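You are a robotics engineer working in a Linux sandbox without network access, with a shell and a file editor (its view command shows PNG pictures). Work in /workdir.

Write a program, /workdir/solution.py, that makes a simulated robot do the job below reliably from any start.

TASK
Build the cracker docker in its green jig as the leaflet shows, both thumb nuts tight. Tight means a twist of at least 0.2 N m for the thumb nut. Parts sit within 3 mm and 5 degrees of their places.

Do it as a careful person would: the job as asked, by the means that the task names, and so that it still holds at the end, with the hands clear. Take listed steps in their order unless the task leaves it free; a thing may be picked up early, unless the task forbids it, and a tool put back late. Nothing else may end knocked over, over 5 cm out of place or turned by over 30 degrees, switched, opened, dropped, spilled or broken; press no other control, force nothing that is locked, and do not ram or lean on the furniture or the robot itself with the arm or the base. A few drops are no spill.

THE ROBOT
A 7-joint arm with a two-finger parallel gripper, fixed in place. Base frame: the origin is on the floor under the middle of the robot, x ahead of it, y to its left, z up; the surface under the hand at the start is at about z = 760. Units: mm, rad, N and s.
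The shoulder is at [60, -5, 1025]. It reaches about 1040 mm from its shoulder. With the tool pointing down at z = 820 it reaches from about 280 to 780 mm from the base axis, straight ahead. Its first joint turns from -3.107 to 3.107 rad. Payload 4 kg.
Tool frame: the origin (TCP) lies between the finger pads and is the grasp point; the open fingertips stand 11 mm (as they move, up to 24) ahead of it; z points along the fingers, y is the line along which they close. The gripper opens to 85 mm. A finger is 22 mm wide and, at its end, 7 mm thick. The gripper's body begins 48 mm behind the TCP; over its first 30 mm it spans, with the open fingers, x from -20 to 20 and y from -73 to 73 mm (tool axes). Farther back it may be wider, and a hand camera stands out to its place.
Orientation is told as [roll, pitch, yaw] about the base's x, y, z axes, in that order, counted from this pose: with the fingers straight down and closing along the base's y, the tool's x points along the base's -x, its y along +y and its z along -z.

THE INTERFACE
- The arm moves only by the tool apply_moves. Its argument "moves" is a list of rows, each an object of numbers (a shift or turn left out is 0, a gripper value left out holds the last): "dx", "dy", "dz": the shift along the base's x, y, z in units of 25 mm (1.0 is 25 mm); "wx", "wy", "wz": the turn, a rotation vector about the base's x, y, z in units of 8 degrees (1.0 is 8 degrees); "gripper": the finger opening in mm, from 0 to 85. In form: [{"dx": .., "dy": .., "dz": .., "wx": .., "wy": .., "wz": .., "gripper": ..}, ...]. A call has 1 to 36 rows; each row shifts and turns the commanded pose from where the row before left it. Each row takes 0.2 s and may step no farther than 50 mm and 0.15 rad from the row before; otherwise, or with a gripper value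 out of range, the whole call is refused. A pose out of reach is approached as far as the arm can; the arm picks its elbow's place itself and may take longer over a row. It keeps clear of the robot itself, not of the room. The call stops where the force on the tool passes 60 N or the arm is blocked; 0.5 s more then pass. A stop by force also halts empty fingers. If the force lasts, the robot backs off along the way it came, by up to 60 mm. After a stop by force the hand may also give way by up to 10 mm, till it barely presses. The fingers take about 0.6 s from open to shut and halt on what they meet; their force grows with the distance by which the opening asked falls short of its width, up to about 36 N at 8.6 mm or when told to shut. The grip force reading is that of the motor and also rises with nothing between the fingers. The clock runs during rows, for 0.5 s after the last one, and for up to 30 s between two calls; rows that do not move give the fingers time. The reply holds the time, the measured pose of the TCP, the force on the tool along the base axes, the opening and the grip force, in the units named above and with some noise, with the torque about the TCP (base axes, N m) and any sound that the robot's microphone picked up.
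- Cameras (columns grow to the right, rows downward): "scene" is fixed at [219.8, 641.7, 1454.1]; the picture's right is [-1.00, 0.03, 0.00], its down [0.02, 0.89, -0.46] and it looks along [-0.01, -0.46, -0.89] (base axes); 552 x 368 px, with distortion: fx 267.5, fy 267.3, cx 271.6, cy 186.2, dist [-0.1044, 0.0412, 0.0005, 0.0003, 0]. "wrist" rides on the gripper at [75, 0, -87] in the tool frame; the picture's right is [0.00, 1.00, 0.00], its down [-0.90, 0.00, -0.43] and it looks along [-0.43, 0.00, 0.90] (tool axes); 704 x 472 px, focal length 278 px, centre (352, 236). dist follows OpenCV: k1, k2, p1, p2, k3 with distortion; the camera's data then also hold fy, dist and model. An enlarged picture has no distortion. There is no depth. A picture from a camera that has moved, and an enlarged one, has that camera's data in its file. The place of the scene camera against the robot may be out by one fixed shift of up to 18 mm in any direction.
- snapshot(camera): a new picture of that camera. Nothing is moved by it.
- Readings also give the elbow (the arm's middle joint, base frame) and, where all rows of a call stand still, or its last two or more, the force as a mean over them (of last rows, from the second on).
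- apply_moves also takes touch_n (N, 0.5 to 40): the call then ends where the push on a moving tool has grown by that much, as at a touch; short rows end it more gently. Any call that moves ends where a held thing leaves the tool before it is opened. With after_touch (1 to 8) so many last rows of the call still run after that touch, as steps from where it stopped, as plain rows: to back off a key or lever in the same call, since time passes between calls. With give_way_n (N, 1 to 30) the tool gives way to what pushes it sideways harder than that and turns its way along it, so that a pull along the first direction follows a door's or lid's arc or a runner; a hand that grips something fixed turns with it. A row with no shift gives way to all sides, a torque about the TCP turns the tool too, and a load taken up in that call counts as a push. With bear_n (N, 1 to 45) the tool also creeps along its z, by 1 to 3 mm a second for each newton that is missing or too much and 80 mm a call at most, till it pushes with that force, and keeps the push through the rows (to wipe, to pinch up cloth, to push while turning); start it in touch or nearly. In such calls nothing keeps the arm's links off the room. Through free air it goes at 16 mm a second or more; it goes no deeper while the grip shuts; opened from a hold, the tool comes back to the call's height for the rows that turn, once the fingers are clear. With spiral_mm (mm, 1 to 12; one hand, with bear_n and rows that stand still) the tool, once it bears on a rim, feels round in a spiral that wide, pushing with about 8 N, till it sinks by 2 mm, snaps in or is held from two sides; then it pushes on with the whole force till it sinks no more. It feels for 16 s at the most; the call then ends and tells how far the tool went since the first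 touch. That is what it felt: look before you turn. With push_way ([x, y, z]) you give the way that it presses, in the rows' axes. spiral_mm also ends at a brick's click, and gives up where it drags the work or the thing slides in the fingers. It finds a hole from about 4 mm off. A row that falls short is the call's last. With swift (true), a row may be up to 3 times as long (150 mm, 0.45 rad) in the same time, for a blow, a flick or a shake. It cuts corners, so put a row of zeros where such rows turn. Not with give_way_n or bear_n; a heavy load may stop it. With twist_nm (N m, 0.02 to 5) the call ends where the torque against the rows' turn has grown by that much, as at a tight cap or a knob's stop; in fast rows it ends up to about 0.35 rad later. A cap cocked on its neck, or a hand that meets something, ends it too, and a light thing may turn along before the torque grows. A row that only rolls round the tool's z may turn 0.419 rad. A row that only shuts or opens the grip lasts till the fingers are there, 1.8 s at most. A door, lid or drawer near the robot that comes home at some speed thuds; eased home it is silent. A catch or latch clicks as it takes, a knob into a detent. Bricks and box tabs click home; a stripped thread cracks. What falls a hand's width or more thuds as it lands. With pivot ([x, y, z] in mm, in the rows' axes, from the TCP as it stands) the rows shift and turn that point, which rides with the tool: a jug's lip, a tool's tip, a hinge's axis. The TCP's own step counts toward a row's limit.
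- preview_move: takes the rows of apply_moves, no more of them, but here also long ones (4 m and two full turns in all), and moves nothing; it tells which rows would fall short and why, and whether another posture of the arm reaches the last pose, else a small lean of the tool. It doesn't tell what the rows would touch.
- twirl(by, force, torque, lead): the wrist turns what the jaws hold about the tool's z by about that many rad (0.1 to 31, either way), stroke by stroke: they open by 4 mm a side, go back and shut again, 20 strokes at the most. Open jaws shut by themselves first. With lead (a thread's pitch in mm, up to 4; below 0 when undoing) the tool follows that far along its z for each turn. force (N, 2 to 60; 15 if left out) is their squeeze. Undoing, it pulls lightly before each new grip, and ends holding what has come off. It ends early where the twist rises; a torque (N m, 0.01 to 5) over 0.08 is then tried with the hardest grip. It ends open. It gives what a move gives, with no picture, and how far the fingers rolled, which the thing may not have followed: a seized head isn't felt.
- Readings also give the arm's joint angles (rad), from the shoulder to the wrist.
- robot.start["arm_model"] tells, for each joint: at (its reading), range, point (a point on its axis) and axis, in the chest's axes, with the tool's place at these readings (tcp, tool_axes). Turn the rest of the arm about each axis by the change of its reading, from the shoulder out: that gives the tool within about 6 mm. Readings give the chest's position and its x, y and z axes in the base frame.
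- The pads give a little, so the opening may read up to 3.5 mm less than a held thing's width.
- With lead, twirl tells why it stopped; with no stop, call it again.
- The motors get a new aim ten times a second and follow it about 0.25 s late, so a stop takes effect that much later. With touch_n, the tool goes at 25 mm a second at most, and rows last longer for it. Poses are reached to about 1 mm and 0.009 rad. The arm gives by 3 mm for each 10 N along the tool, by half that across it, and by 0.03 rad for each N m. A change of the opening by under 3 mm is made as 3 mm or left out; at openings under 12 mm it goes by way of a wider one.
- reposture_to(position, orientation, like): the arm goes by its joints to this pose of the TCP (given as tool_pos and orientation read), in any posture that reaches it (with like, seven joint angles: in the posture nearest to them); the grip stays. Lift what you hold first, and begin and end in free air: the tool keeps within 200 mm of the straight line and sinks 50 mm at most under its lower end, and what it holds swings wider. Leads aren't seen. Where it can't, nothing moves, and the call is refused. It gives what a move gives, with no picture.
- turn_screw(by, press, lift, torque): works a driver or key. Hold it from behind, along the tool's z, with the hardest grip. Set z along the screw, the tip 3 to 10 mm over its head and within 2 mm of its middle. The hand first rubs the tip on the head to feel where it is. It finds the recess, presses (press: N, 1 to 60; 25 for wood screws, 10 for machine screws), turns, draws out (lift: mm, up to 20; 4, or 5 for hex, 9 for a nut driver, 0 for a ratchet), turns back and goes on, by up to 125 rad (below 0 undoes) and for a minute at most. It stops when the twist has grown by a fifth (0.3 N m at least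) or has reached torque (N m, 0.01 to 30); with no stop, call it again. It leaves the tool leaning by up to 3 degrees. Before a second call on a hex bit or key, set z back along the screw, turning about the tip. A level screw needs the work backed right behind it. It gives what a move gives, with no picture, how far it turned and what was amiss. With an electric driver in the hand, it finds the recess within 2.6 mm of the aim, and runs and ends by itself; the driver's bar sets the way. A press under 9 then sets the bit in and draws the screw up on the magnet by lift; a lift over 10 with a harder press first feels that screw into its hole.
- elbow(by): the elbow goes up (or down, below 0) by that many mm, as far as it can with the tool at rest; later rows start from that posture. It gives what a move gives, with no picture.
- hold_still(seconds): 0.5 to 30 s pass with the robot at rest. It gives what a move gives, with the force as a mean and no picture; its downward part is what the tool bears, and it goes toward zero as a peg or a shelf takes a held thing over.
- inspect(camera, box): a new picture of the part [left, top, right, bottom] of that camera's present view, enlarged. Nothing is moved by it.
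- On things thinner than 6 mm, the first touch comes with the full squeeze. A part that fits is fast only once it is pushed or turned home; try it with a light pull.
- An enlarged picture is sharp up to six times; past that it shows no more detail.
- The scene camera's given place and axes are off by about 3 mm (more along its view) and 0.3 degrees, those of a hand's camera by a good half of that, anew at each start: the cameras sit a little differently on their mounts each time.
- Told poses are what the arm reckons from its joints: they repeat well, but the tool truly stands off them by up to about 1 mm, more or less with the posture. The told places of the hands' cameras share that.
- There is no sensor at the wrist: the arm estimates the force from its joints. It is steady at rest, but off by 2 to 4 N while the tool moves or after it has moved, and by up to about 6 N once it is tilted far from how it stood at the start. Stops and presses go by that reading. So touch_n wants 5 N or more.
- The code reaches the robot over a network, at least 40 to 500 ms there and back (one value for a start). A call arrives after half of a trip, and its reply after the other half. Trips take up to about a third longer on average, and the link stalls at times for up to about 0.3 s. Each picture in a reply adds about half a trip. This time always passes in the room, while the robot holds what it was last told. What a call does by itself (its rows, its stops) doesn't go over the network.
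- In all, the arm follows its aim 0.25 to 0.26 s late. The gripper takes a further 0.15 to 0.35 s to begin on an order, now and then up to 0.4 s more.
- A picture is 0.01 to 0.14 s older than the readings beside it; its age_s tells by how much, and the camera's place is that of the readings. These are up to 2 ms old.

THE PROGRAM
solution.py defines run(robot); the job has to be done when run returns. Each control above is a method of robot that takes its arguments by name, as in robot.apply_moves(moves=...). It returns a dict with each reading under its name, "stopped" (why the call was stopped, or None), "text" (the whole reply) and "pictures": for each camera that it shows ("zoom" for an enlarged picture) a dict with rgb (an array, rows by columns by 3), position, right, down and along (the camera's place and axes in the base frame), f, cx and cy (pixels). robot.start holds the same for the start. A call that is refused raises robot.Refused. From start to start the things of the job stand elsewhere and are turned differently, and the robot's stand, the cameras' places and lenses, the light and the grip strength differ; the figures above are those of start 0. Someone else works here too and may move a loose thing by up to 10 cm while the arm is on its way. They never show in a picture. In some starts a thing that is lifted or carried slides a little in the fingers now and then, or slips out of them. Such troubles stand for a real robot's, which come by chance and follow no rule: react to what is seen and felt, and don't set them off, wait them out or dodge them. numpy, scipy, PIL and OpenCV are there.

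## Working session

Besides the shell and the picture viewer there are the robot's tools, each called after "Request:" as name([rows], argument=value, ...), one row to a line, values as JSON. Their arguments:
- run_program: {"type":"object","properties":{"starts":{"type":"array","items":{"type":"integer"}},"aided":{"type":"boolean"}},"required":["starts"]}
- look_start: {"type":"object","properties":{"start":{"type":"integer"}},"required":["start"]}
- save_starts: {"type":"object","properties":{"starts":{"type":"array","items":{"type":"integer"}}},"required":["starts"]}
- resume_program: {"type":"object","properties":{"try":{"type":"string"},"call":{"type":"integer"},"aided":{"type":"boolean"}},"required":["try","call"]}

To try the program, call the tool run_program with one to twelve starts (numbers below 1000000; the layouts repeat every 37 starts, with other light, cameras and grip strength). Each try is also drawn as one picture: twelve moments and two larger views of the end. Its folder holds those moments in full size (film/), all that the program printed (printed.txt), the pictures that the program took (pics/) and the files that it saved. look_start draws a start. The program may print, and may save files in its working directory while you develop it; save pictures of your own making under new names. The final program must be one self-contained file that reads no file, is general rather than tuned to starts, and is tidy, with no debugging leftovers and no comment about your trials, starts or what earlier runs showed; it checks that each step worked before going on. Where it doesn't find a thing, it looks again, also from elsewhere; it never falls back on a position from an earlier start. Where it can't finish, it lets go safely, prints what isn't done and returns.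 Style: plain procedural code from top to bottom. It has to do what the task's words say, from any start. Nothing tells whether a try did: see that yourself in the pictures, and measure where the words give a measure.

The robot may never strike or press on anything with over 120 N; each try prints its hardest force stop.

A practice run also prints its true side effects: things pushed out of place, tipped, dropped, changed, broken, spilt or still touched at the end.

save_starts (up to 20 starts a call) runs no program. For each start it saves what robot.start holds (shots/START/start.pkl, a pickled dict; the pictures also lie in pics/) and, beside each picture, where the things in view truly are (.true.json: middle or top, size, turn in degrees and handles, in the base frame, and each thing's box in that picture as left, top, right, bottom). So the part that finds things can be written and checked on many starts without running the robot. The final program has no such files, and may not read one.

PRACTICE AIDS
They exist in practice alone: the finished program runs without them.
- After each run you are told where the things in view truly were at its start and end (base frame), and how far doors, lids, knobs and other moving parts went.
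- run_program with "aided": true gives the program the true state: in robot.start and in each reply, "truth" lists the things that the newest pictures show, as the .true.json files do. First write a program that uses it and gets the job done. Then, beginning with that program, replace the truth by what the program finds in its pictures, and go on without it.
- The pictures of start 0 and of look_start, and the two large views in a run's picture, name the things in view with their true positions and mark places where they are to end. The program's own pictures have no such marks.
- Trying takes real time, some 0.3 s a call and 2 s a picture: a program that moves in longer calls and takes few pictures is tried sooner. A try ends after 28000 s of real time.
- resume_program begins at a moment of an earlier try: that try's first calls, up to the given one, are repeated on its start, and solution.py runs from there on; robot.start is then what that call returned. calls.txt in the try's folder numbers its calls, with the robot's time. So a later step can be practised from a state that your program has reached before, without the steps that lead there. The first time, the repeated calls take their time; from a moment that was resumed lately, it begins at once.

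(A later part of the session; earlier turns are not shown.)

```bash
cd /workdir; cat src/4_build.py
```

```text
# ---------------------------------------------------------------- planning a grip

HOVER, PAD, SPARE = 55.0, 22.0, 12.0
MOST_LEAN = 1.0
AROUND = np.radians(np.arange(-180, 180, 20))


def fingertip(opening):
    """How far the fingertips stand ahead of the TCP."""
    return np.sqrt(57.5 ** 2 - (opening / 2 - 5.7) ** 2) - 33


def wide_for(kind):
    return min(85.0, PARTS[kind]["width"] + SPARE)


def grip_pose(kind, origin, heading, lean, floor=-np.inf):
    """The tool's pose with the pads centred on a part, and their lowest corner clear of the floor."""
    part, axes, slant = PARTS[kind], hand(heading, lean), abs(lean)
    low = max(origin[2] - part["tips"], floor + 1.5)
    rise = origin[2] - part["pads"] - low
    back = rise * np.tan(slant)
    ahead = min(rise / max(np.tan(slant), 1e-6), PAD / np.cos(slant) - back)
    way = 1 if lean >= 0 else -1
    corner = np.r_[origin[:2], low] - way * (ahead - back) / 2 * level(heading)
    return corner + axes @ (way * PAD / 2, 0, -fingertip(part["width"])), axes


def upper_end(thing, heading):
    """The way along a toppled thing's axis that points toward heading."""
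    axis = thing["axes"][:, 2]
    return axis if axis @ level(heading) > 0 else -axis


def pick_pose(thing, heading, lean):
    """The tool's pose on a thing. heading and lean count in the thing's axes, unless it has toppled."""
    kind, origin, part = thing["kind"], thing["position"], PARTS[thing["kind"]]
    tip, underside = fingertip(part["width"]), origin[2] - part["thick"]
    if tilt_of(thing["axes"]) > TOPPLED:
        axes = hand(heading, lean)
        spot = centre_of(kind, origin, thing["axes"]) + (part["thick"] / 2 - part["pads"]) * upper_end(thing, heading)
        position = spot - (tip - 9) * axes[:, 2]
    else:
        floor = underside if underside > TABLE + 18 and not tilt_of(thing["axes"]) else TABLE + TRAY_FLOOR
        position, axes = grip_pose(kind, np.zeros(3), heading, lean, min(underside, floor) - origin[2])
        position, axes = placed(position, origin, thing["axes"]), thing["axes"] @ axes
    if tilt_of(thing["axes"]):
        corners = [(x, y * wide_for(kind) / 2, tip) for x in (-PAD / 2, PAD / 2) for y in (-1, 1)]
        position = position + max(0.0, TABLE + TRAY_FLOOR + 1 - placed(corners, position, axes)[:, 2].min()) * UP
    return position, axes


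def crowding(obstacles, position, axes, opening):
    """How near the hand comes to these cylinders and the table: 0 with room to spare, from 1 on it may touch."""
    tip = fingertip(opening)
    finger = [(0, tip), (7, tip), (9, tip - 20), (22, tip - 38), (32, -48), (30, -78)]
    fingers = [(x * (1 if z > -15 else 1.8), side * (opening / 2 + out), z)
               for x in (-11, 0, 11) for side in (-1, 1) for out, z in finger]
    body = [(x, y, -48) for x in (-20, 20) for y in (-30, -10, 10, 30)]
    body += [(x, y, -85) for x in (-60, 85) for y in (-20, 0, 20)]
    body += [(*46 * level(angle)[:2], z) for angle in np.arange(12) * np.pi / 6 for z in range(-105, -320, -35)]
    points = placed(fingers + body, position, axes)[:, None]
    gaps = np.maximum(np.linalg.norm(points[..., :2] - obstacles[:, :2], axis=2) - obstacles[:, 3],
                      points[..., 2] - obstacles[:, 2])
    return max(0.0, (8 - gaps.min(initial=points[len(fingers):, 0, 2].min() - TABLE - 12)) / 6) ** 2


def pick_cost(work, thing, heading, lean):
    position, axes = pick_pose(thing, heading, lean)
    obstacles = np.vstack([cylinders(work, thing)] + work["snags"])
    awkward = 0.02 * abs(wrist_roll(position, axes)) + 25 * axes[2, 1] ** 2 + max(0.0, axes[2, 2] + 0.8)
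    return (strain(position, axes) + strain(position + HOVER * UP, axes) + awkward
            + crowding(obstacles, position, axes, wide_for(thing["kind"])))


def on_site(work, x, height):
    return placed((x, 0, height), work["site"]["position"], work["site"]["axes"])


def carry_height(kind):
    """How high a part's origin is carried."""
    return (TABLE + 75 if kind == "frame" else CLEAR) + PARTS[kind]["thick"]


def stand_off(work, step, plan):
    """Where the part's origin waits while the camera looks past it at its place."""
    kind, x, _ = step
    aside = spin(yaw_of(work["site"]["axes"]) + plan["turn"]) @ (-50, 38 * plan["side"], 0)
    return np.r_[(on_site(work, x, 0) + aside)[:2], carry_height(kind)]


def plan_grip(work, step, things):
    """Chooses among these things, and how to hold it, so that the arm has an easy reach at both ends."""
    kind, x, seat = step
    standing = [thing for thing in things if tilt_of(thing["axes"]) <= TOPPLED]
    if not standing:
        return plan_standing_up(work, things[0])
    part, yaw, plans = PARTS[kind], yaw_of(work["site"]["axes"]), []
    turns = np.radians(part["turns"]) if part["turns"] else [bearing(work["site"]["position"]) + 2.3 - yaw]
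    for rank, lean in enumerate(np.radians(part["leans"])):
        ends, starts = [], []
        for turn in turns:
            for side in (1, -1):
                plan = dict(lean=lean, turn=turn, side=side)
                waiting = stand_off(work, step, plan)
                origins = (waiting, np.r_[on_site(work, x, 0)[:2], waiting[2]], on_site(work, x, seat))
                cost = sum(strain(*grip_pose(kind, origin, yaw + turn, lean)) for origin in origins)
                ends.append((cost + 0.03 * abs(np.sin(turn)) + 1e-4 * apart(waiting, SHOULDER), plan))
        for thing in standing:
            way = (UP if tilt_of(thing["axes"]) else level(bearing(thing["position"]))) @ thing["axes"]
            headings = np.arctan2(way[1], way[0]) + AROUND if kind in ROUND else turns
            starts += [(pick_cost(work, thing, heading, lean), thing, heading) for heading in headings]
        if kind in ROUND:
            starts = [min(starts, key=lambda start: start[0])]
        plans += [(first + last + 0.15 * rank, dict(plan, thing=thing, heading=heading))
                  for first, thing, heading in starts for last, plan in ends
                  if kind in ROUND or abs(wrap(heading - plan["turn"])) < 0.01]
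    return min(plans, key=lambda item: item[0])[1]


def plan_standing_up(work, thing):
    """Chooses a grip on a toppled thing from which more lean turns it upright, or as far that way as can be."""
    axis, plans = thing["axes"][:, 2], []
    ways = AROUND if axis[2] < -0.85 else [0] if thing["kind"] == "thumb nut" else [0, np.pi]
    for heading in np.arctan2(axis[1], axis[0]) + np.array(ways):
        tilt = np.arccos((axis if thing["kind"] == "thumb nut" else upper_end(thing, heading))[2])
        for lean in (-0.56, -0.42, -0.28, -0.14, 0.0):
            cost = pick_cost(work, thing, heading, lean) + max(0.0, lean + tilt - MOST_LEAN) + 0.1 * abs(lean)
            plans.append((cost, dict(thing=thing, heading=heading, lean=lean, stand=min(lean + tilt, MOST_LEAN))))
    return min(plans, key=lambda item: item[0])[1]


# ---------------------------------------------------------------- picking up
# work["held"] is the plan of the part in the fingers, with its place and axes in the tool frame.

def holding(work):
    return bool(work["held"]) and abs(work["reply"]["opening"] - PARTS[work["held"]["kind"]]["width"]) < 6


def held_pose(work):
    return placed(work["held"]["place"], work["position"], work["axes"]), work["axes"] @ work["held"]["axes"]


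def keep_held_pose(work, position, axes):
    work["held"].update(place=(position - work["position"]) @ work["axes"], axes=work["axes"].T @ axes)


def look_again(work, thing, doubt):
    """Measures a known thing anew. Tells whether it still lies as it was thought to."""
    kind, position, axes = thing["kind"], thing["position"], thing["axes"]
    turned = [Rotation.from_rotvec(0.17 * way).as_matrix() @ axes for way in np.vstack([np.eye(3), -np.eye(3)])]
    poses = [(position, axes)] + [(centre_of(kind, position, axes) - centre_of(kind, 0, other), other)
                                  for other in turned if tilt_of(axes) > TOPPLED]
    seen = examine(work, kind, poses, doubt)
    if not seen or abs(tilt_of(seen["axes"]) - tilt_of(axes)) > 0.35:
        return False
    thing.update(seen)
    return True


def reach_for(work, plan):
    """Brings the open fingers round the plan's thing. Tells whether they are there and it is between them."""
    thing, opening = plan["thing"], wide_for(plan["thing"]["kind"])
    set_fingers(work, opening)
    position, axes = pick_pose(thing, plan["heading"], plan["lean"])
    crowded = crowding(cylinders(work), position + (HOVER - 10) * UP, axes, opening + 20) > 0
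    if not (travel(work, position + HOVER * UP, axes, CLEAR + 20, crowded) and look_again(work, thing, 15)):
        return False
    position, axes = pick_pose(thing, plan["heading"], plan["lean"])
    if not (feel if crowded else move)(work, position + (HOVER - 10) * UP, axes):
        return False
    if not feel(work, position, axes):
        tips = [(0, side * (opening / 2 + 3), fingertip(opening) - 6) for side in (-1, 1)]
        work["snags"].append(np.c_[placed(tips, work["position"], axes), (5, 5)])
        move(work, work["position"] + 2 * UP)
    near_enough = 13 if tilt_of(thing["axes"]) > TOPPLED else 7
    return np.linalg.norm(work["position"] - position) < near_enough and look_again(work, thing, 4)


def take(work, plan):
    """Grips the plan's thing and lifts it. Tells whether it is in the fingers."""
    thing, kind = plan["thing"], plan["thing"]["kind"]
    forget(work, thing)
    if not reach_for(work, plan):
        return False
    set_fingers(work, 0)
    work["held"] = dict(plan, kind=kind)
    if not holding(work):
        set_fingers(work, wide_for(kind))
        return False
    planned = pick_pose(thing, plan["heading"], plan["lean"])[1]
    keep_held_pose(work, thing["position"], planned @ hand(0 if kind in ROUND else plan["heading"], plan["lean"]).T)
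    work["held"]["place"][1] = 0.0
    return move(work, work["position"] + HOVER * UP, pace=12.0) and holding(work)


def let_go(work):
    """Opens the fingers and takes the hand straight up."""
    set_fingers(work, wide_for(work["held"]["kind"]))
    work["held"] = None
    feel(work, work["position"] + 15 * UP)
    move(work, np.r_[work["position"][:2], max(work["position"][2], CLEAR + 20)], pace=25.0)


def set_down(work, lean):
    """Sets the held part on a free spot of a tray, with the hand at that lean, and lets go."""
    kind, obstacles, poses = work["held"]["kind"], cylinders(work), []
    for spot in work["spots"]:
        room = min((apart(spot, other) - other[3] for other in obstacles), default=99) - PARTS[kind]["bulk"][0]
        origin = np.r_[spot[:2], TABLE + TRAY_FLOOR + PARTS[kind]["thick"]]
        for roll in (1.4, -1.4, 0.8, -0.8):
            position, axes = grip_pose(kind, origin, bearing(spot) + roll, lean)
            cost = strain(position, axes) + crowding(obstacles, position, axes, wide_for(kind)) + max(0, 20 - room)
            poses.append((cost + 0.1 / abs(roll) + 2e-4 * apart(spot, work["position"]), position, axes))
    _, position, axes = min(poses, key=lambda pose: pose[0])
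    travel(work, position + 35 * UP, axes, CLEAR + 20 + PARTS[kind]["thick"])
    feel(work, position - 15 * UP, axes)
    if holding(work):
        move(work, work["position"] + 1.5 * UP)
    let_go(work)


def in_the_way(work, plan):
    """The round parts that leave the fingers no room for this plan."""
    thing = plan["thing"]
    pose, opening = pick_pose(thing, plan["heading"], plan["lean"]), wide_for(thing["kind"])
    return [other for other in work["things"]
            if other is not thing and other["kind"] in ROUND and crowding(cover(other), *pose, opening) > 1.5]


def pick_up(work, step):
    """One attempt to take the step's part. Tells whether it is ready in the fingers.
    Where it has toppled it is only stood up; where a neighbour has stopped the fingers, that one is set aside."""
    plan = plan_grip(work, step, find(work, step[0]))
    neighbours = in_the_way(work, plan) if work["snags"] else []
    if neighbours:
        work["snags"] = []
        plan = plan_grip(work, next(later for later in STEPS if later[0] == neighbours[0]["kind"]), neighbours[:1])
    elif "stand" not in plan:
        return take(work, plan)
    take(work, plan)
    if holding(work):
        set_down(work, plan.get("stand", plan["lean"]))
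    return False


def measure_held(work):
    """Finds how the part sits in the fingers now. Tells whether it was seen."""
    kind = work["held"]["kind"]
    position, axes = held_pose(work)
    pic = photo_of(work, kind, position, axes, 10)
    hinge = work["axes"][:, 1]
    slack = (2, 2, 3, 0.05, 0.01, 0.01) if kind == "frame" else (2, 2, 3, 0.01, 0.05, 0.002 if kind in ROUND else 0.02)
    share, *pose = match(pic, kind, [position], 3, [axes], slack)
    if share < 0.7:
        turns = [Rotation.from_rotvec(angle * hinge).as_matrix() @ axes for angle in (0, -0.07, 0.07, -0.15, 0.15)]
        slid = match(pic, kind, [position - drop * UP for drop in (0, 3, 6, 9, 12)], 9, turns, slack)
        if slid[0] > share + 0.07:
            share, *pose = slid
    if share > 0.45:
        keep_held_pose(work, *pose)
    return share > 0.45


# ---------------------------------------------------------------- putting in place

def measure_site(work, step):
    """Measures the jig, or the studs of the frame in it, from where the hand now is. Tells whether it was seen."""
    site = work["site"]
    kind, x, height = ("jig", 0.0, 0.0) if not work["done"] else ("studs", 0.0, STUD_TOP)
    if work["done"] and STEPS[work["done"] - 1][0] == "thumb nut":
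        kind, x = "stud", step[1]
    guess = on_site(work, x, height)
    pic = photo_of(work, kind, guess, site["axes"], 14)
    slack = ON_ITS_LEVEL if kind == "stud" else (3, 3, 2, 0.001, 0.001, 0.03)
    share, position, axes = match(pic, kind, [guess], 6, yaws_about(kind, site["axes"], 2, 0.5), slack)
    if share < 0.5 or abs(position[2] - guess[2]) > 4:
        return False
    site["axes"] = spin(yaw_of(axes))
    site["position"] = position - site["axes"] @ (x, 0, height)
    return True


def relocate_site(work):
    """Looks for the jig anew, from higher up."""
    for thing in [thing for thing in work["things"] if thing["kind"] == "jig"]:
        forget(work, thing)
    move(work, within_reach(work["position"] + 60 * UP, work["axes"]))
    scan(work, ["jig"])
    work["site"] = dict(find(work, "jig")[0])


def pose_for(work, origin, yaw):
    """The tool's pose that stands the held part upright with its origin there."""
    axes = spin(yaw) @ work["held"]["axes"].T
    return origin - axes @ work["held"]["place"], axes


def mouth_error(work, x):
    """How far the held part's underside is from the rod's axis."""
    position, axes = held_pose(work)
    return (on_site(work, x, 0) - position + PARTS[work["held"]["kind"]]["thick"] * axes[:, 2]) * (1, 1, 0)


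def height_on_site(work):
    return held_pose(work)[0][2] - work["site"]["position"][2]


def lower_to(work, x, height, steer=True):
    """Lowers the held part along its rod. Tells whether its top came down to that height."""
    feel(work, work["position"] + steer * mouth_error(work, x) + (height - height_on_site(work)) * UP)
    return height_on_site(work) < height + 2.5


def bring_over(work, step):
    """Brings the held part right over its place. Tells whether it is there."""
    kind, x, _ = step
    held = work["held"]
    for _ in range(3):
        yaw = yaw_of(work["site"]["axes"]) + (held["turn"] if kind in ROUND else 0)
        position, axes = pose_for(work, stand_off(work, step, held), yaw)
        if not (travel(work, position, axes, position[2]) and holding(work)):
            return False
        if measure_site(work, step):
            break
        relocate_site(work)
    else:
        raise RuntimeError("the place for the " + kind + " can't be made out")
    if not measure_held(work):
        return False
    yaw = yaw_of(work["site"]["axes"]) + (held["turn"] if kind in ROUND else 0)
    height = (0 if kind == "frame" else STUD_TOP) + PARTS[kind]["thick"] + 14
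    return move(work, *pose_for(work, on_site(work, x, height), yaw), pace=15.0) and holding(work)


def release_height(work, step):
    """How far down the hand can follow the part before the rod's end meets the palm."""
    kind, _, seat = step
    passes_palm = -work["axes"][2, 2] < np.cos(0.43)
    lowest_tool = STUD_TOP - (102 if passes_palm else 43)
    tool_over_part = work["position"][2] - held_pose(work)[0][2]
    return seat - 1.0 if kind == "frame" else max(seat - 1.0, lowest_tool - tool_over_part)


def steer_anew(work, step):
    """Eases a wheel that has caught on the axle's shoulder, and measures it against the stud that shows in its bore."""
    move(work, work["position"] + 3 * UP)
    guess = on_site(work, step[1], STUD_TOP)
    pic = photo_of(work, "stud", guess, work["site"]["axes"], 8)
    share, position, _ = match(pic, "stud", [guess], 2, [work["site"]["axes"]], ON_ITS_LEVEL)
    if share > 0.5 and measure_held(work):
        work["site"]["position"] = work["site"]["position"] + (position - guess) * (1, 1, 0)


def slide_on(work, step):
    """Lowers the held part onto its rod or into the pocket, feeling for the hole where it catches."""
    kind, x, _ = step
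    thick, goal = PARTS[kind]["thick"], release_height(work, step)
    tops = [0] if kind == "frame" else [STUD_TOP] if kind == "cheek plate" else [STUD_TOP, STUD_TOP - STUD_LENGTH]
    down = all(lower_to(work, x, top + thick + 3) for top in tops) and lower_to(work, x, goal)
    if not down and holding(work):
        if x == AXLE and height_on_site(work) < STUD_TOP + thick - 8:
            steer_anew(work, step)
        else:
            move(work, work["position"] + 6 * UP)
            measure_held(work)
        down = lower_to(work, x, height_on_site(work)) and lower_to(work, x, goal)
    if not down and holding(work):
        note(work, work["robot"].apply_moves(moves=[{"dz": 0.0}] * 3, bear_n=8, spiral_mm=4, push_way=[0, 0, -1]))
        if holding(work) and height_on_site(work) > goal + 1:
            lower_to(work, x, goal, False)
    return holding(work) and height_on_site(work) < goal + 3


def press_home(work, step):
    """Pushes the handle down with a fingertip on each side of the post. Tells whether it went all the way."""
    _, x, seat = step
    position, axes = on_site(work, x, seat + fingertip(19)), hand(yaw_of(work["site"]["axes"]))
    set_fingers(work, 19)
    if move(work, position + 75 * UP, axes):
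        move(work, position - 0.5 * UP, axes, pace=5.0, touch_n=18)
    home = work["position"][2] < position[2] + 3
    move(work, work["position"] + 8 * UP)
    set_fingers(work, wide_for("handle"))
    move(work, position + 95 * UP, pace=15.0)
    return home


def is_seated(work, step):
    """Whether a picture shows the step's part in its place; a second one is taken from the side."""
    kind, x, seat = step
    position, axes = on_site(work, x, seat), work["site"]["axes"]
    for _ in range(2):
        pic = photo_of(work, kind, position, axes, 8)
        share, found, turned = match(pic, kind, [position], 3, yaws_about(kind, axes, 3), (2, 2, 3, 0.02, 0.02, 0.03))
        if share > 0.4 and np.linalg.norm(found - position) < 4 and colour_fits(pic, kind, found, turned):
            return True
        move(work, within_reach(work["position"] + 20 * UP + 30 * work["axes"][:, 1], work["axes"]))
    return False


# ---------------------------------------------------------------- the thumb nuts
# A nut is run down, then twisted hard in strokes that are short because a weak grip slips on it, then proved tight.
# Each twist: the most turn, the squeeze, the torque that ends it, and whether the pads may slip short of that.

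TWISTS = [(31, 20, 0.18, False)] + [(1.2, 60, 0.4, True)] * 4 + [(1.5, 60, 0.22, False)]


def start_nut(work, step):
    """Sets the held nut on its stud and gives it most of a turn, so that it stays when the fingers open."""
    x, landed = step[1], STUD_TOP + PARTS["thumb nut"]["thick"] - 0.5
    lower_to(work, x, landed + 4)
    lower_to(work, x, landed - 1.5)
    if not (holding(work) and measure_held(work)):
        return False
    if np.linalg.norm(mouth_error(work, x)) > 1.6 or abs(height_on_site(work) - landed) > 3:
        return False
    pivot = [float(v) for v in held_pose(work)[0] - work["position"]]
    note(work, work["robot"].apply_moves(moves=[{"wz": -1.0}] * 33, bear_n=5, push_way=[0, 0, -1], pivot=pivot))
    return holding(work)


def tighten(work, step, height):
    """Runs the nut whose top is about that high on its stud down till it is tight. Tells whether it is."""
    kind, x, seat = step
    nut, twists = on_site(work, x, height), list(TWISTS)
    set_fingers(work, wide_for(kind))
    work["held"] = None
    for _ in range(16):
        pic = photo_of(work, kind, nut, work["site"]["axes"], 8)
        share, nut, _ = match(pic, kind, [nut, nut - 3 * UP], 5, [work["site"]["axes"]], LYING_FLAT)
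        seen = share > 0.5 and apart(nut, on_site(work, x, 0)) < 4
        if not (seen and twists):
            break
        move(work, *grip_pose(kind, nut, heading_of(work["axes"]), 0.0), pace=5.0)
        by, squeeze, torque, may_slip = twists[0]
        reply = note(work, work["robot"].twirl(by=by, force=squeeze, torque=torque, lead=1.25))
        if may_slip or "torque asked" in (reply["stopped"] or ""):
            twists.pop(0)
    set_fingers(work, wide_for(kind))
    move(work, work["position"] + 40 * UP, pace=15.0)
    return seen and not twists and nut[2] < on_site(work, x, seat)[2] + 2.5


def check_nut(work, step):
    """Goes back to a nut and makes sure that it is still tight."""
    kind, x, seat = step
    position, axes = grip_pose(kind, on_site(work, x, seat), bearing(work["site"]["position"]), 0.0)
    if not (travel(work, position + 25 * UP, axes, position[2] + 35) and tighten(work, step, seat + 1)):
        raise RuntimeError("the first thumb nut isn't found tight")


# ---------------------------------------------------------------- the job

def put_on(work, step):
    """Takes the part from over its place down to it and lets go. Tells whether it is in its place."""
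    kind = step[0]
    if not (start_nut if kind == "thumb nut" else slide_on)(work, step) and holding(work):
        return False
    if kind == "thumb nut":
        in_place = tighten(work, step, STUD_TOP + PARTS[kind]["thick"] - 1.5)
    else:
        let_go(work)
        in_place = (kind != "handle" or press_home(work, step)) and is_seated(work, step)
    if not in_place:
        work["fallen"].add(kind)
        survey(work, [kind])
        if lacking(work, kind) > 0:
            raise RuntimeError(f"the {kind} is neither home nor lying about")
    return in_place


def fit_part(work, step):
    """Fetches the step's part and puts it in its place, trying anew where that fails."""
    kind, work["snags"] = step[0], []
    for _ in range(12):
        if (holding(work) or pick_up(work, step)) and bring_over(work, step) and put_on(work, step):
            return
        if holding(work):
            move(work, work["position"] + (carry_height(kind) - held_pose(work)[0][2]) * UP, pace=10.0)
        else:
            look_around(work, kind)
    raise RuntimeError(f"the {kind} can't be put in its place")


def run(robot):
    work = begin(robot)
    try:
        survey(work, list(PARTS))
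        work["spots"] = [thing["position"] for thing in work["things"]
                         if PARTS[thing["kind"]]["rest"] == TRAY_FLOOR + PARTS[thing["kind"]]["thick"]]
        calibrate(work)
        work["site"] = dict(find(work, "jig")[0])
        for step in STEPS:
            fit_part(work, step)
            work["done"] += 1
        check_nut(work, STEPS[-2])
        print("The docker is built and both thumb nuts are tight.")
    except (RuntimeError, robot.Refused) as trouble:
        print(f"Not finished: {trouble}. Parts not fitted:", [step[0] for step in STEPS[work["done"]:]])
        if holding(work):
            set_down(work, work["held"]["lean"])
    move(work, within_reach(np.r_[work["position"][:2], LOOKOUT - 30], work["axes"]))
```

```bash
cd /workdir; cat src/3_find.py; cat src/8_drop.py; cat src/9_debug.py
```

```text
# ---------------------------------------------------------------- the parts
# rest: the origin's height over the table in the tray. thick: from the origin down to the underside.
# width: between the pads. pads, tips: how far under the origin the pads bear and the fingertips reach.
# leans, turns: the ways to hold it, best first; a turn is the hand's heading against the docker's, in degrees.
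# bulk: the radius and the places along x of upright cylinders that cover it.
# falls: the tilts at which it may come to rest after a fall, each with the step for its direction, in degrees.

WHEEL = dict(rest=23, thick=10, pads=5, tips=17, leans=(30, 26, 36, 18, 8), turns=(0, 20, -20, 40, -40, 60, -60),
             bulk=(28, [0]), falls=((14, 60), (27, 40)))
PARTS = {
    "jig": dict(rest=20, thick=20, bulk=(58, [-42, 0, 42])),
    "frame": dict(rest=10, thick=6, width=71.6, pads=-115, tips=-100, leans=(12, 18, 6, 0, -8, -14), turns=(90, -90),
                  bulk=(24, [-30, 0, 30])),
    "guide wheel": dict(WHEEL, width=56.1),
    "fluted wheel": dict(WHEEL, width=54.0),
    "pin drum": dict(WHEEL, rest=24, thick=20, width=48.7, pads=9, tips=18, bulk=(25, [0])),
    "cheek plate": dict(rest=19, thick=6, width=38.4, pads=3, tips=10, leans=(20, 25, 30, 35, 12, 4, -10, -20),
                        turns=(0, 180), bulk=(24, [-30, 0, 30])),
    "handle": dict(rest=34, thick=30, width=30.0, pads=8, tips=16, leans=(0, 8, 14), turns=(0,),
                   bulk=(17, [0, 25, 50, 75, 100])),
    "thumb nut": dict(rest=19, thick=15, width=25.6, pads=5, tips=11, leans=(0,), turns=None, bulk=(13, [0]),
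                      falls=((44, 30), (90, 15), (140, 40), (180, 360))),
    "sleeve": dict(rest=54, thick=50, width=20.8, pads=10, tips=20, leans=(0, 10), turns=(0, 180, 25, -25, 155, -155),
                   bulk=(11, [0]), falls=((77, 9), (88, 7))),
}
# The leaflet's order: the part, its rod, and the height of its top over the frame's foot plate.
STEPS = [("frame", 0.0, 0),
         ("guide wheel", AXLE, 10), ("pin drum", AXLE, 30), ("fluted wheel", AXLE, 40), ("pin drum", AXLE, 60),
         ("fluted wheel", AXLE, 70), ("pin drum", AXLE, 90), ("fluted wheel", AXLE, 100), ("pin drum", AXLE, 120),
         ("guide wheel", AXLE, 130),
         ("sleeve", POST, 50), ("handle", POST, 80), ("sleeve", POST, 130),
         ("cheek plate", 0.0, 136.5), ("thumb nut", AXLE, 151.5), ("thumb nut", POST, 151.5)]
TRAY_FLOOR = 4.0
# Slack for fit, by how much is known of a thing's pose.
ON_ITS_LEVEL = (3, 3, 0.3, 0.001, 0.001, 0.001)
LYING_FLAT = (3, 3, 6, 0.002, 0.002, 0.05)
LYING_ANYHOW = (4, 4, 8, 0.25, 0.25, 0.05)


# ---------------------------------------------------------------- finding things
# A thing is a dict with its kind, position and axes. work["site"] is the thing that the docker is built on:
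# the jig at first, then the frame in it. work["fallen"] holds the kinds that may no longer lie flat.

def photo_of(work, kind, position, axes, margin):
    return photo(work, placed(outline(kind, camera_now(work), position, axes), position, axes), margin)


def yaws_about(kind, axes, degrees, gap=1.5):
    if kind in ROUND:
        return [axes]
    return [spin(np.radians(angle)) @ axes for angle in sorted(np.arange(-degrees, degrees + 0.1, gap), key=abs)]


def centre_of(kind, position, axes):
    return position - PARTS[kind]["thick"] / 2 * axes[:, 2]


def cover(thing):
    """Upright cylinders (x, y, top, radius) that cover a thing."""
    kind, position, axes = thing["kind"], thing["position"], thing["axes"]
    radius, places = PARTS[kind]["bulk"]
    top = position[2] + STUD_TOP * (kind == "frame") + radius * min(tilt_of(axes), 1)
    return np.array([np.r_[placed((x, 0, 0), centre_of(kind, position, axes), axes)[:2], top, radius] for x in places])


def cylinders(work, but=None):
    """The cylinders that cover the known things and the docker."""
    found = [row for thing in work["things"] if thing is not but for row in cover(thing)]
    if work["done"]:
        docker = [(AXLE, STUD_TOP, 28), (POST, STUD_TOP, 16)] + [(POST + x, 80, 16) for x in range(25, 125, 25)]
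        found += [np.r_[placed((x, 0, top), work["site"]["position"], work["site"]["axes"]), radius]
                  for x, top, radius in docker]
    return np.array(found).reshape(-1, 4)


def fallen_poses(kind, spot):
    """The positions and axes in which a round part may lie on a tray with its middle over spot."""
    part, poses = PARTS[kind], []
    for tilt, gap in np.radians(((0, 360),) + part["falls"]):
        height = TABLE + TRAY_FLOOR + (part["thick"] * abs(np.cos(tilt)) + part["width"] * np.sin(tilt)) / 2
        for way in np.arange(0, 6.28, gap):
            axes = Rotation.from_rotvec(tilt * level(way)).as_matrix()
            poses.append((np.r_[spot[:2], height] + part["thick"] / 2 * axes[:, 2], axes))
    return poses


def is_credible(pic, kind, share, position, axes):
    least = {"cheek plate": 0.75, "frame": 0.64, "sleeve": 0.77 if tilt_of(axes) > TOPPLED else 0.6}.get(kind, 0.6)
    return (share > least and colour_fits(pic, kind, position, axes)
            and TABLE - 3 < centre_of(kind, position, axes)[2] < TABLE + 55)


def seen_flat(pic, kind, position, axes, doubt):
    """The thing that lies flat within doubt mm of position, on its rest, a tray, the table or the jig; or None."""
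    rest, floors = TABLE + PARTS[kind]["rest"], () if kind == "jig" else (0, TRAY_FLOOR, 20)
    heights = {rest} | {TABLE + floor + PARTS[kind]["thick"] for floor in floors}
    guesses = [position] + [at_height(pic, position, height) for height in heights if 1 < abs(height - position[2]) < 9]
    share, position, axes = match(pic, kind, guesses, doubt, yaws_about(kind, axes, 6), LYING_FLAT)
    height = min(heights, key=lambda height: abs(height - position[2]) - 1.5 * (height == rest))
    if abs(height - position[2]) > 1 + 0.03 * (pic["position"][2] - height):
        return None
    thing = dict(kind=kind, position=at_height(pic, position, height), axes=spin(yaw_of(axes)))
    return thing if is_credible(pic, kind, share, position, axes) else None


def seen_anyhow(pic, kind, poses, doubt):
    """The thing that lies within doubt mm of one of these poses, at whatever tilt; or None."""
    found = [match(pic, kind, [position], doubt, yaws_about(kind, axes, 6), LYING_ANYHOW) for position, axes in poses]
    share, position, axes = best_fit(pic, kind, found, 6, LYING_ANYHOW)
    thing = dict(kind=kind, position=position, axes=axes) if is_credible(pic, kind, share, position, axes) else None
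    return (tilt_of(axes) < 0.09 and seen_flat(pic, kind, position, spin(yaw_of(axes)), 3)) or thing


def examine(work, kind, poses, doubt):
    """Takes a close look at a thing that is expected in one of these poses. Gives the thing, or None."""
    pic = photo_of(work, kind, *poses[0], doubt + 4)
    thing = seen_anyhow(pic, kind, poses, doubt) if kind in work["fallen"] else seen_flat(pic, kind, *poses[0], doubt)
    if thing and kind == "thumb nut" and tilt_of(thing["axes"]) < TOPPLED:
        upside_down = (0, placed((0, 0, -10.7), thing["position"], thing["axes"]), thing["axes"] * (1, -1, -1))
        share, position, axes = best_fit(pic, kind, [upside_down], 1, LYING_FLAT)
        if share > 0.68:
            work["fallen"].add(kind)
            thing.update(position=position, axes=axes)
    return thing


def lacking(work, kind):
    wanted = 1 if kind == "jig" else sum(step[0] == kind for step in STEPS[work["done"]:])
    return wanted - sum(thing["kind"] == kind for thing in work["things"])


def sightings(wide, kind, anyhow):
    """Where a wide picture may show a thing, best first: a list of (score, position, axes)."""
    middle = at_height(wide, wide["position"] + wide["along"], TABLE + PARTS[kind]["rest"])
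    size = pixel_size(wide, middle)
    if not anyhow:
        return search(wide, EDGES[kind], middle, 290 * size, size * (0.9 if kind in ROUND else 1.5),
                      yaws_about(kind, np.eye(3), 177.5, 5), 16)
    tiles = [middle + (x, y, 0) for x in range(-220, 221, 110) for y in range(-220, 221, 110)]
    found = [sighting for tile in tiles if in_view(wide, project(wide, tile), -30)
             for position, axes in fallen_poses(kind, tile)
             for sighting in search(wide, outline(kind, wide, position, axes), position, 55, size, [axes], 2)]
    return sorted(found, key=lambda item: -item[0])


def scan(work, kinds):
    """Adds the things of these kinds that the camera now sees, as far as they are lacking."""
    wide = photo(work)
    for kind in [kind for kind in kinds if lacking(work, kind) > 0]:
        anyhow, tried = kind in work["fallen"] and kind in ROUND, []
        for score, position, axes in sightings(wide, kind, anyhow):
            if score < 0.45 or lacking(work, kind) <= 0 or len(tried) >= 16:
                break
            centre = centre_of(kind, position, axes)
            free = all(apart(centre, other) > other[3] + 5 for other in [*cylinders(work), *tried] if other[3] < 50)
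            if free and 250 < apart(centre, SHOULDER) < 900 and colour_fits(wide, kind, position, axes):
                tried.append(np.r_[centre, 4])
                thing = examine(work, kind, [(position, axes)] + (fallen_poses(kind, centre) if anyhow else []), 8)
                work["things"] += [thing] if thing else []


def survey(work, kinds):
    """Looks over the table from one place after another till no thing of these kinds is lacking."""
    set_fingers(work, 85)
    views = [(75, 500), (40, 500), (5, 500), (-25, 450), (15, 380), (50, 380), (100, 450), (70, 600), (40, 590)]
    for degrees, distance in views:
        if all(lacking(work, kind) <= 0 for kind in kinds):
            return
        way = np.radians(degrees)
        travel(work, around(way, distance, LOOKOUT), hand(way, 0.44), LOOKOUT - 40)
        scan(work, kinds)


def look_around(work, kind):
    """Rises and looks for a part near where the hand is; one that has left the fingers may lie anyhow."""
    if work["held"]:
        work["fallen"].add(kind)
        work["held"] = None
    way = bearing(work["position"])
    position, axes = np.r_[(work["position"] - 30 * level(way))[:2], LOOKOUT - 60], hand(way, 0.44)
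    travel(work, within_reach(position, axes), axes, CLEAR + 20)
    set_fingers(work, 85)
    scan(work, list(PARTS))


def find(work, kind):
    """The known things of a kind; it looks for them where none is known."""
    for surveys in range(3):
        things = [thing for thing in work["things"] if thing["kind"] == kind]
        if things:
            return things
        if surveys == 1 and kind != "jig":
            work["fallen"].add(kind)
        if surveys < 2:
            survey(work, [kind])
    raise RuntimeError(f"no {kind} is to be seen")


def forget(work, thing):
    work["things"] = [other for other in work["things"] if other is not thing]


def calibrate(work):
    """Finds how far the camera sits from its told place: the jig seems to shift as the hand turns over it."""
    for _ in range(3):
        jig = find(work, "jig")[0]
        rows, seen = [], []
        for roll in (-1.6, 0.0, 1.6):
            axes = hand(bearing(jig["position"]) + roll)
            if rows:
                move(work, jig["position"] + 110 * UP, axes)
            else:
                travel(work, jig["position"] + 110 * UP, axes, CLEAR + 30)
            pic = photo_of(work, "jig", jig["position"], jig["axes"], 14)
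            guesses = [jig["position"] + rise * UP for rise in range(-8, 9, 2)]
            share, position, axes = match(pic, "jig", guesses, 10, yaws_about("jig", jig["axes"], 6), LYING_FLAT)
            if share < 0.65:
                break
            rows.append(np.c_[np.eye(3)[:, :2], -work["axes"]])
            seen.append(position - jig["position"][2] * UP)
        else:
            answer = np.linalg.lstsq(np.vstack(rows), np.concatenate(seen), rcond=None)[0]
            if np.abs(np.vstack(rows) @ answer - np.concatenate(seen)).max() < 1.5:
                jig["position"][:2], jig["axes"], work["lens error"] = answer[:2], spin(yaw_of(axes)), answer[2:]
                return
        forget(work, jig)
    raise RuntimeError("the jig can't be measured")


_take, _fit_part = take, fit_part
def take(work, plan):
    if "drops" not in DBG:
        DBG["rng"] = rng = np.random.default_rng(int(abs(work["position"][0] * 100)))
        DBG["drops"] = [int(rng.choice([1, 3, 5, 7, 9])), int(rng.choice([2, 4, 6, 8])), 10, 12, 14, 15]
        DBG["block"] = int(rng.choice([11, 13]))
    rng, ok = DBG["rng"], _take(work, plan)
    if ok and "stand" not in plan and work["done"] in DBG["drops"]:
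        DBG["drops"].remove(work["done"])
        h = rng.choice([55, 55, 95, 135]); kind = work["held"]["kind"]
        rot = Rotation.from_rotvec(rng.normal(0, 0.06, 3) * (1, 1, 0)).as_matrix()
        axes = rot @ work["axes"]
        if kind == "thumb nut" and rng.random() < 0.7: axes = hand(heading_of(axes), 1.0); h = min(h, 95)
        move(work, work["position"] + (h - 55) * UP + np.r_[rng.normal(0, 4, 2), 0], axes)
        set_fingers(work, wide_for(kind)); set_fingers(work, 0)
        log("DROP", kind, h, work["position"])
        return False
    return ok
def fit_part(work, step):
    if work["done"] == DBG.get("block"):
        kind = "sleeve" if work["done"] == 11 else "thumb nut"
        target = find(work, step[0])[0]
        plan = plan_grip(work, STEPS[12 if kind == "sleeve" else 14], find(work, kind))
        spots = work["spots"]
        side = [placed((0, s * (31 if kind == "sleeve" else 37), 0), target["position"], target["axes"]) for s in (1, -1)]
        work["spots"] = [min(side, key=lambda p: apart(p, plan["thing"]["position"]))]
        if _take(work, plan): set_down(work, plan["lean"])
        work["spots"] = spots
        look_around(work, kind)
        log("BLOCKED", step[0], target["position"])
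    return _fit_part(work, step)


# ================= debugging wrappers (not part of the final program)
import os, time
SKIP = False
np.set_printoptions(precision=1, suppress=True, linewidth=200)
DBG = dict(n=0, work=None, lines=[], t0=time.time())
def log(*a):
    w = DBG["work"]
    open("log.txt", "a").write("%6.1f " % (w["reply"]["t"] if w else 0) + " ".join(str(x) for x in a) + "\n")
def _wrap(name, after):
    inner = globals()[name]
    def outer(*a, **k):
        r = inner(*a, **k); after(r, *a, **k); return r
    globals()[name] = outer
def _begin(r, robot): DBG["work"] = r
_wrap("begin", _begin)
import inspect as I
def _draw(pic, kind, sh, p, A, who):
    DBG["n"] += 1
    im = np.ascontiguousarray(pic["rgb"][:, :, ::-1])
    for u, v in project(pic, placed(outline(kind, pic, p, A), p, A)) - .5:
        if abs(u) < 3000 and abs(v) < 3000: cv2.circle(im, (int(u * 8), int(v * 8)), 8, (255, 0, 255), -1, cv2.LINE_AA, 3)
    cv2.putText(im, "%d %s %.2f %s" % (DBG["n"], kind, sh, who), (5, 40), 0, .6, (0, 255, 255), 2)
    cv2.imwrite("m%03d.jpg" % DBG["n"], im)
def _match(r, pic, kind, guesses, doubt, turns, slack):
    if slack == LYING_ANYHOW: return
    sh, p, A = r
    who = "<".join(f.function for f in I.stack()[2:8] if f.function not in ("outer", "seen_flat"))[:40]
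    _draw(pic, kind, sh, p, A, who)
    log("  m%03d" % DBG["n"], who, kind, "%.2f" % sh, p, "d", p - guesses[0], "rot", Rotation.from_matrix(turns[0].T @ A).as_rotvec(degrees=True))
_wrap("match", _match)
def _best(r, pic, kind, found, count, slack):
    if count == 6:
        _draw(pic, kind, *r, "anyhow")
        log("  m%03d" % DBG["n"], "anyhow", kind, "%.2f" % r[0], centre_of(kind, r[1], r[2]), "tilt %.0f" % np.degrees(tilt_of(r[2])), is_credible(pic, kind, *r))
    if count == 1 and r[0] > .6: log("  flipped share %.2f" % r[0])
_wrap("best_fit", _best)
def _stand(r, work, thing): log("STAND", thing["kind"], thing["position"], "tilt %.0f" % np.degrees(tilt_of(thing["axes"])), {k: round(np.degrees(r[k])) for k in ("heading", "lean", "stand")}, "cost %.2f" % pick_cost(work, thing, r["heading"], r["lean"]))
_wrap("plan_standing_up", _stand)
def _note(r, work, reply):
    odd = [l[:150] for l in reply["text"].split("\n") if l.startswith(("sound", "heard", "out of", "fingers rolled")) or "sound" in l or "thud" in l]
    if reply["stopped"] or np.linalg.norm(reply["contact_force"]) > 14: odd.append(str(reply["stopped"]).replace("the force on the tool changed by as much as was asked", "TOUCH")[:60])
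    if odd: log("  !", odd, work["position"], "op", reply["opening"], "F", reply["contact_force"])
_wrap("note", _note)
def _move(r, work, position, *a, **k):
    if not r and "force" not in (work["reply"]["stopped"] or ""): log("  move failed", position, "err", work["position"] - position, work["reply"]["joint angles"], "F", work["reply"]["contact_force"])
_wrap("move", _move)
def _lower(r, work, x, height, steer=True):
    log("  lower", round(height, 1), "got %.1f" % height_on_site(work), "mouth", mouth_error(work, x), "F", work["reply"]["contact_force"], "op", work["reply"]["opening"])
_wrap("lower_to", _lower)
def _plan(r, work, step, things):
    if "stand" in r: return
    log("STEP", work["done"], step, r["thing"]["position"], "tilt %.0f" % np.degrees(tilt_of(r["thing"]["axes"])), "lean %.0f turn %.0f side %d heading %.0f" % (np.degrees(r["lean"]), np.degrees(r["turn"]), r["side"], np.degrees(r["heading"])), "real %.0f" % (time.time() - DBG["t0"]))
_wrap("plan_grip", _plan)
def _res(name):
    def f(r, work, *a, **k): log(" ", name, r, "op", work["reply"]["opening"], "q", work["reply"]["joint angles"], "elbow z", work["reply"]["elbow"][2])
    _wrap(name, f)
def _way(r, work, plan): log("IN THE WAY", [(t["kind"], t["position"]) for t in r])
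_wrap("in_the_way", _way)
def _set(r, work, opening):
    if opening == 0: log("  grip", work["reply"]["grasp_force"], work["reply"]["opening"])
_wrap("set_fingers", _set)
for _n in ("take", "set_down", "bring_over", "start_nut", "tighten", "press_home", "steer_anew", "untangle"): _res(_n)
def _cal(r, work): log("lens error", work["lens error"], [(t["kind"], t["position"].round()) for t in work["things"]])
_wrap("calibrate", _cal)

if SKIP:
    def tighten(work, step, height):
        set_fingers(work, 38); work["held"] = None
        move(work, work["position"] + 40 * UP, pace=15.0)
        return True
```

```bash
cd /workdir; cat src/2_arm.py
```

```text
# ---------------------------------------------------------------- the arm
# work is a dict that holds the robot, its last readings and all that is known of the table.

SHOULDER = np.array([60.0, 0.0, 1025.0])
UPPER_ARM, FOREARM, WRIST = 421.0, 314.0, 309.5
FINGERS_DOWN = np.diag([-1.0, 1.0, -1.0])
CLEAR, LOOKOUT = TABLE + 190, TABLE + 290


def hand(heading, lean=0.0):
    """Tool axes with the camera's side toward heading and the fingertips leaning that way."""
    return Rotation.from_euler("ZY", [heading, -lean]).as_matrix() @ np.diag([1.0, -1.0, -1.0])


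def heading_of(axes):
    return np.arctan2(axes[0, 1], -axes[1, 1])


def bearing(point):
    return np.arctan2(point[1] - SHOULDER[1], point[0] - SHOULDER[0])


def wrist_of(position, axes):
    return position - WRIST * axes[:, 2]


def wrist_roll(position, axes):
    return wrap(heading_of(axes) - bearing(wrist_of(position, axes)))


def strain(position, axes):
    """How near a pose comes to the arm's limits: 0 is easy, from 1 on it is hardly reached."""
    wrist = wrist_of(position, axes)
    reach = np.linalg.norm(wrist - SHOULDER)
    dip = np.arcsin((wrist[2] - SHOULDER[2]) / reach) - np.arccos(
        np.clip((FOREARM ** 2 + reach ** 2 - UPPER_ARM ** 2) / (2 * FOREARM * reach), -1, 1))
    forearm = np.cos(dip) * level(bearing(wrist)) + np.sin(dip) * UP
    elbow_out = apart(wrist, SHOULDER) - FOREARM * np.cos(dip)
    sideways = level(bearing(wrist) + np.pi / 2)
    bend = np.arccos(forearm @ axes[:, 2])
    twist = np.arctan2(sideways @ axes[:, 2], np.cross(sideways, forearm) @ axes[:, 2])
    excess = [(reach - 690) / 38, (320 - reach) / 55, (120 - elbow_out) / 120, (bend - 1.8) / 0.25, (0.4 - bend) / 1.2,
              abs(twist) - 1.5, (abs(wrist_roll(position, axes)) - 2.6) / 0.8]
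    return float(np.sum(np.maximum(excess, 0) ** 2))


def within_reach(position, axes):
    """The position, drawn toward the robot as far as the arm needs."""
    wrist = wrist_of(position, axes)
    room = np.sqrt(715.0 ** 2 - (wrist[2] - SHOULDER[2]) ** 2)
    return position - max(0.0, apart(wrist, SHOULDER) - room) * level(bearing(wrist))


def note(work, reply):
    work["reply"] = reply
    work["position"] = np.array(reply["tool_pos"], float)
    work["axes"] = Rotation.from_euler("xyz", reply["orientation"]).as_matrix() @ FINGERS_DOWN
    return reply


def rows_to(work, position, axes, turn, pace, eased):
    """Rows along a straight line to a pose, with the heading changing by turn."""
    shift = position - work["position"]
    tilt = Rotation.from_matrix(work["axes"].T @ spin(-turn) @ axes).as_rotvec()
    length = max(np.linalg.norm(shift) / pace, (abs(turn) + np.linalg.norm(tilt)) / 0.14)
    speeds = np.ones(int(length) + 1)
    if eased:
        speeds = np.r_[0.3, 0.7, speeds[1:], 0.6, 0.3, 0.1]
    rows, before = [], work["axes"]
    for share, done in zip(speeds / speeds.sum(), np.cumsum(speeds) / speeds.sum()):
        after = spin(done * turn) @ work["axes"] @ Rotation.from_rotvec(done * tilt).as_matrix()
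        step = np.r_[share * shift / 25, Rotation.from_matrix(after @ before.T).as_rotvec(degrees=True) / 8]
        rows.append(dict(zip(("dx", "dy", "dz", "wx", "wy", "wz"), map(float, step))))
        before = after
    return rows


def move(work, position, axes=None, turn=None, pace=40.0, **options):
    """Goes straight to a pose. Tells whether it got there."""
    axes = work["axes"] if axes is None else axes
    turn = wrap(heading_of(axes) - heading_of(work["axes"])) if turn is None else turn
    rows = rows_to(work, position, axes, turn, pace, "touch_n" not in options) + [{"dz": 0.0}]
    for first in range(0, len(rows), 36):
        if note(work, work["robot"].apply_moves(moves=rows[first:first + 36], **options))["stopped"]:
            return False
    return bool(np.linalg.norm(work["position"] - position) < 5
                and Rotation.from_matrix(work["axes"].T @ axes).magnitude() < 0.05)


def feel(work, position, axes=None):
    """Goes slowly to a pose and stops at a touch. Tells whether it got there."""
    return move(work, position, axes, pace=5.0, touch_n=8)


def set_fingers(work, opening):
    return note(work, work["robot"].apply_moves(moves=[{"gripper": float(opening)}, {"dz": 0.0}, {"dz": 0.0}]))


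def turn_toward(work, position, axes):
    """The change of heading that leads to a pose and keeps the last joint inside its range."""
    joint = work["reply"]["joint angles"][6]
    roll = joint + wrap(wrist_roll(work["position"], work["axes"]) - joint)
    swing = wrap(bearing(wrist_of(position, axes)) - bearing(wrist_of(work["position"], work["axes"])))
    return wrist_roll(position, axes) - roll + swing


def around(way, distance, height):
    return np.r_[(SHOULDER + distance * level(way))[:2], height]


def over(position, axes, height):
    return within_reach(np.r_[position[:2], max(position[2], height)], axes)


def is_tangled(work):
    joints = work["reply"]["joint angles"]
    return abs(joints[2]) > 2 or abs(joints[4]) > 2 or joints[5] < 0


def tool_at(work, joints):
    """The tool's pose at these joint angles."""
    model = work["robot"].start["arm_model"]
    position, axes = np.array(model["tcp"]), np.array(model["tool_axes"]).T
    for angle, at, point, axis in reversed(list(zip(joints, model["at"], model["point"], model["axis"]))):
        turn = Rotation.from_rotvec((angle - at) * np.array(axis)).as_matrix()
        position, axes = point + turn @ (position - point), turn @ axes
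    return position + work["reply"]["chest position"], axes


def untangle(work):
    """Rises high and unwinds the joints, bit by bit, to the plain posture: elbow up, hand hanging straight down."""
    move(work, over(work["position"], work["axes"], TABLE + 330))
    plain = [bearing(work["position"]), 0.4, 0.0, 1.2, 0.0, 1.5, 0.0]
    for joints in np.linspace(work["reply"]["joint angles"], plain, 9)[1:]:
        position, axes = tool_at(work, joints)
        position[2] = max(position[2], LOOKOUT)
        orientation = Rotation.from_matrix(axes @ FINGERS_DOWN).as_euler("xyz")
        try:
            note(work, work["robot"].reposture_to(position=position.tolist(), orientation=orientation.tolist(),
                                                  like=joints.tolist()))
        except work["robot"].Refused:
            move(work, position, axes)


def cross(work, position, axes):
    """Goes to a pose in free air, by way of a point between where it has to swing far."""
    swing = wrap(bearing(position) - bearing(work["position"]))
    middle = bearing(position) - swing / 2
    poses = [(around(middle, 500, max(position[2], work["position"][2])), hand(middle)), (position, axes)]
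    return all(move(work, *pose, turn_toward(work, *pose)) for pose in (poses if abs(swing) > 1 else poses[1:]))


def travel(work, position, axes, height, gently=False):
    """Rises to height, crosses over and comes down to a pose. Tells whether it got there."""
    start, gate = over(work["position"], work["axes"], height), over(position, axes, height)
    risen = np.linalg.norm(start - work["position"]) < 5 or move(work, start)
    if is_tangled(work) or not (risen and cross(work, gate, axes)):
        if work["reply"]["stopped"] and not is_tangled(work):
            return False
        untangle(work)
        if not cross(work, gate, axes):
            return False
    if gently:
        return feel(work, position, axes)
    return np.linalg.norm(position - gate) < 1 or move(work, position, axes, pace=30.0)


def camera_now(work):
    right, down, along = (work["axes"] @ work["lens axes"]).T
    return dict(work["robot"].start["pictures"]["wrist"], right=right, down=down, along=along,
                position=work["position"] + work["axes"] @ (work["lens"] + work["lens error"]))


def photo(work, points=None, margin=0.0):
    """A wrist picture; with points, an enlarged one that shows them and margin mm around them."""
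    if points is None:
        pic = work["robot"].snapshot(camera="wrist")["pictures"]["wrist"]
    else:
        camera = camera_now(work)
        size = np.array(camera["rgb"].shape[1::-1], float)
        pixels = project(camera, points)
        half = np.ptp(pixels, axis=0) / 2 + margin / pixel_size(camera, points.mean(0))
        half = size * np.clip((half / size).max(), 1 / 12, 0.5)
        middle = np.clip((pixels.min(0) + pixels.max(0)) / 2, half, size - half)
        reply = work["robot"].inspect(camera="wrist", box=[float(v) for v in np.r_[middle - half, middle + half]])
        pic = reply["pictures"]["zoom"]
    pic = dict(pic, **{key: np.array(pic[key], float) for key in ("position", "right", "down", "along")})
    work["axes"] = Rotation.from_matrix(lens_axes(pic) @ work["lens axes"].T).as_matrix()
    work["position"] = pic["position"] - work["axes"] @ work["lens"]
    return dict(pic, position=pic["position"] + work["axes"] @ work["lens error"])


def lens_axes(pic):
    return np.array([pic["right"], pic["down"], pic["along"]], float).T


def begin(robot):
    work = {"robot": robot, "things": [], "fallen": set(), "spots": [], "snags": [], "site": None, "held": None,
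            "done": 0, "lens error": np.zeros(3)}
    note(work, robot.start)
    pic = robot.start["pictures"]["wrist"]
    work["lens"] = work["axes"].T @ (pic["position"] - work["position"])
    work["lens axes"] = work["axes"].T @ lens_axes(pic)
    return work
```

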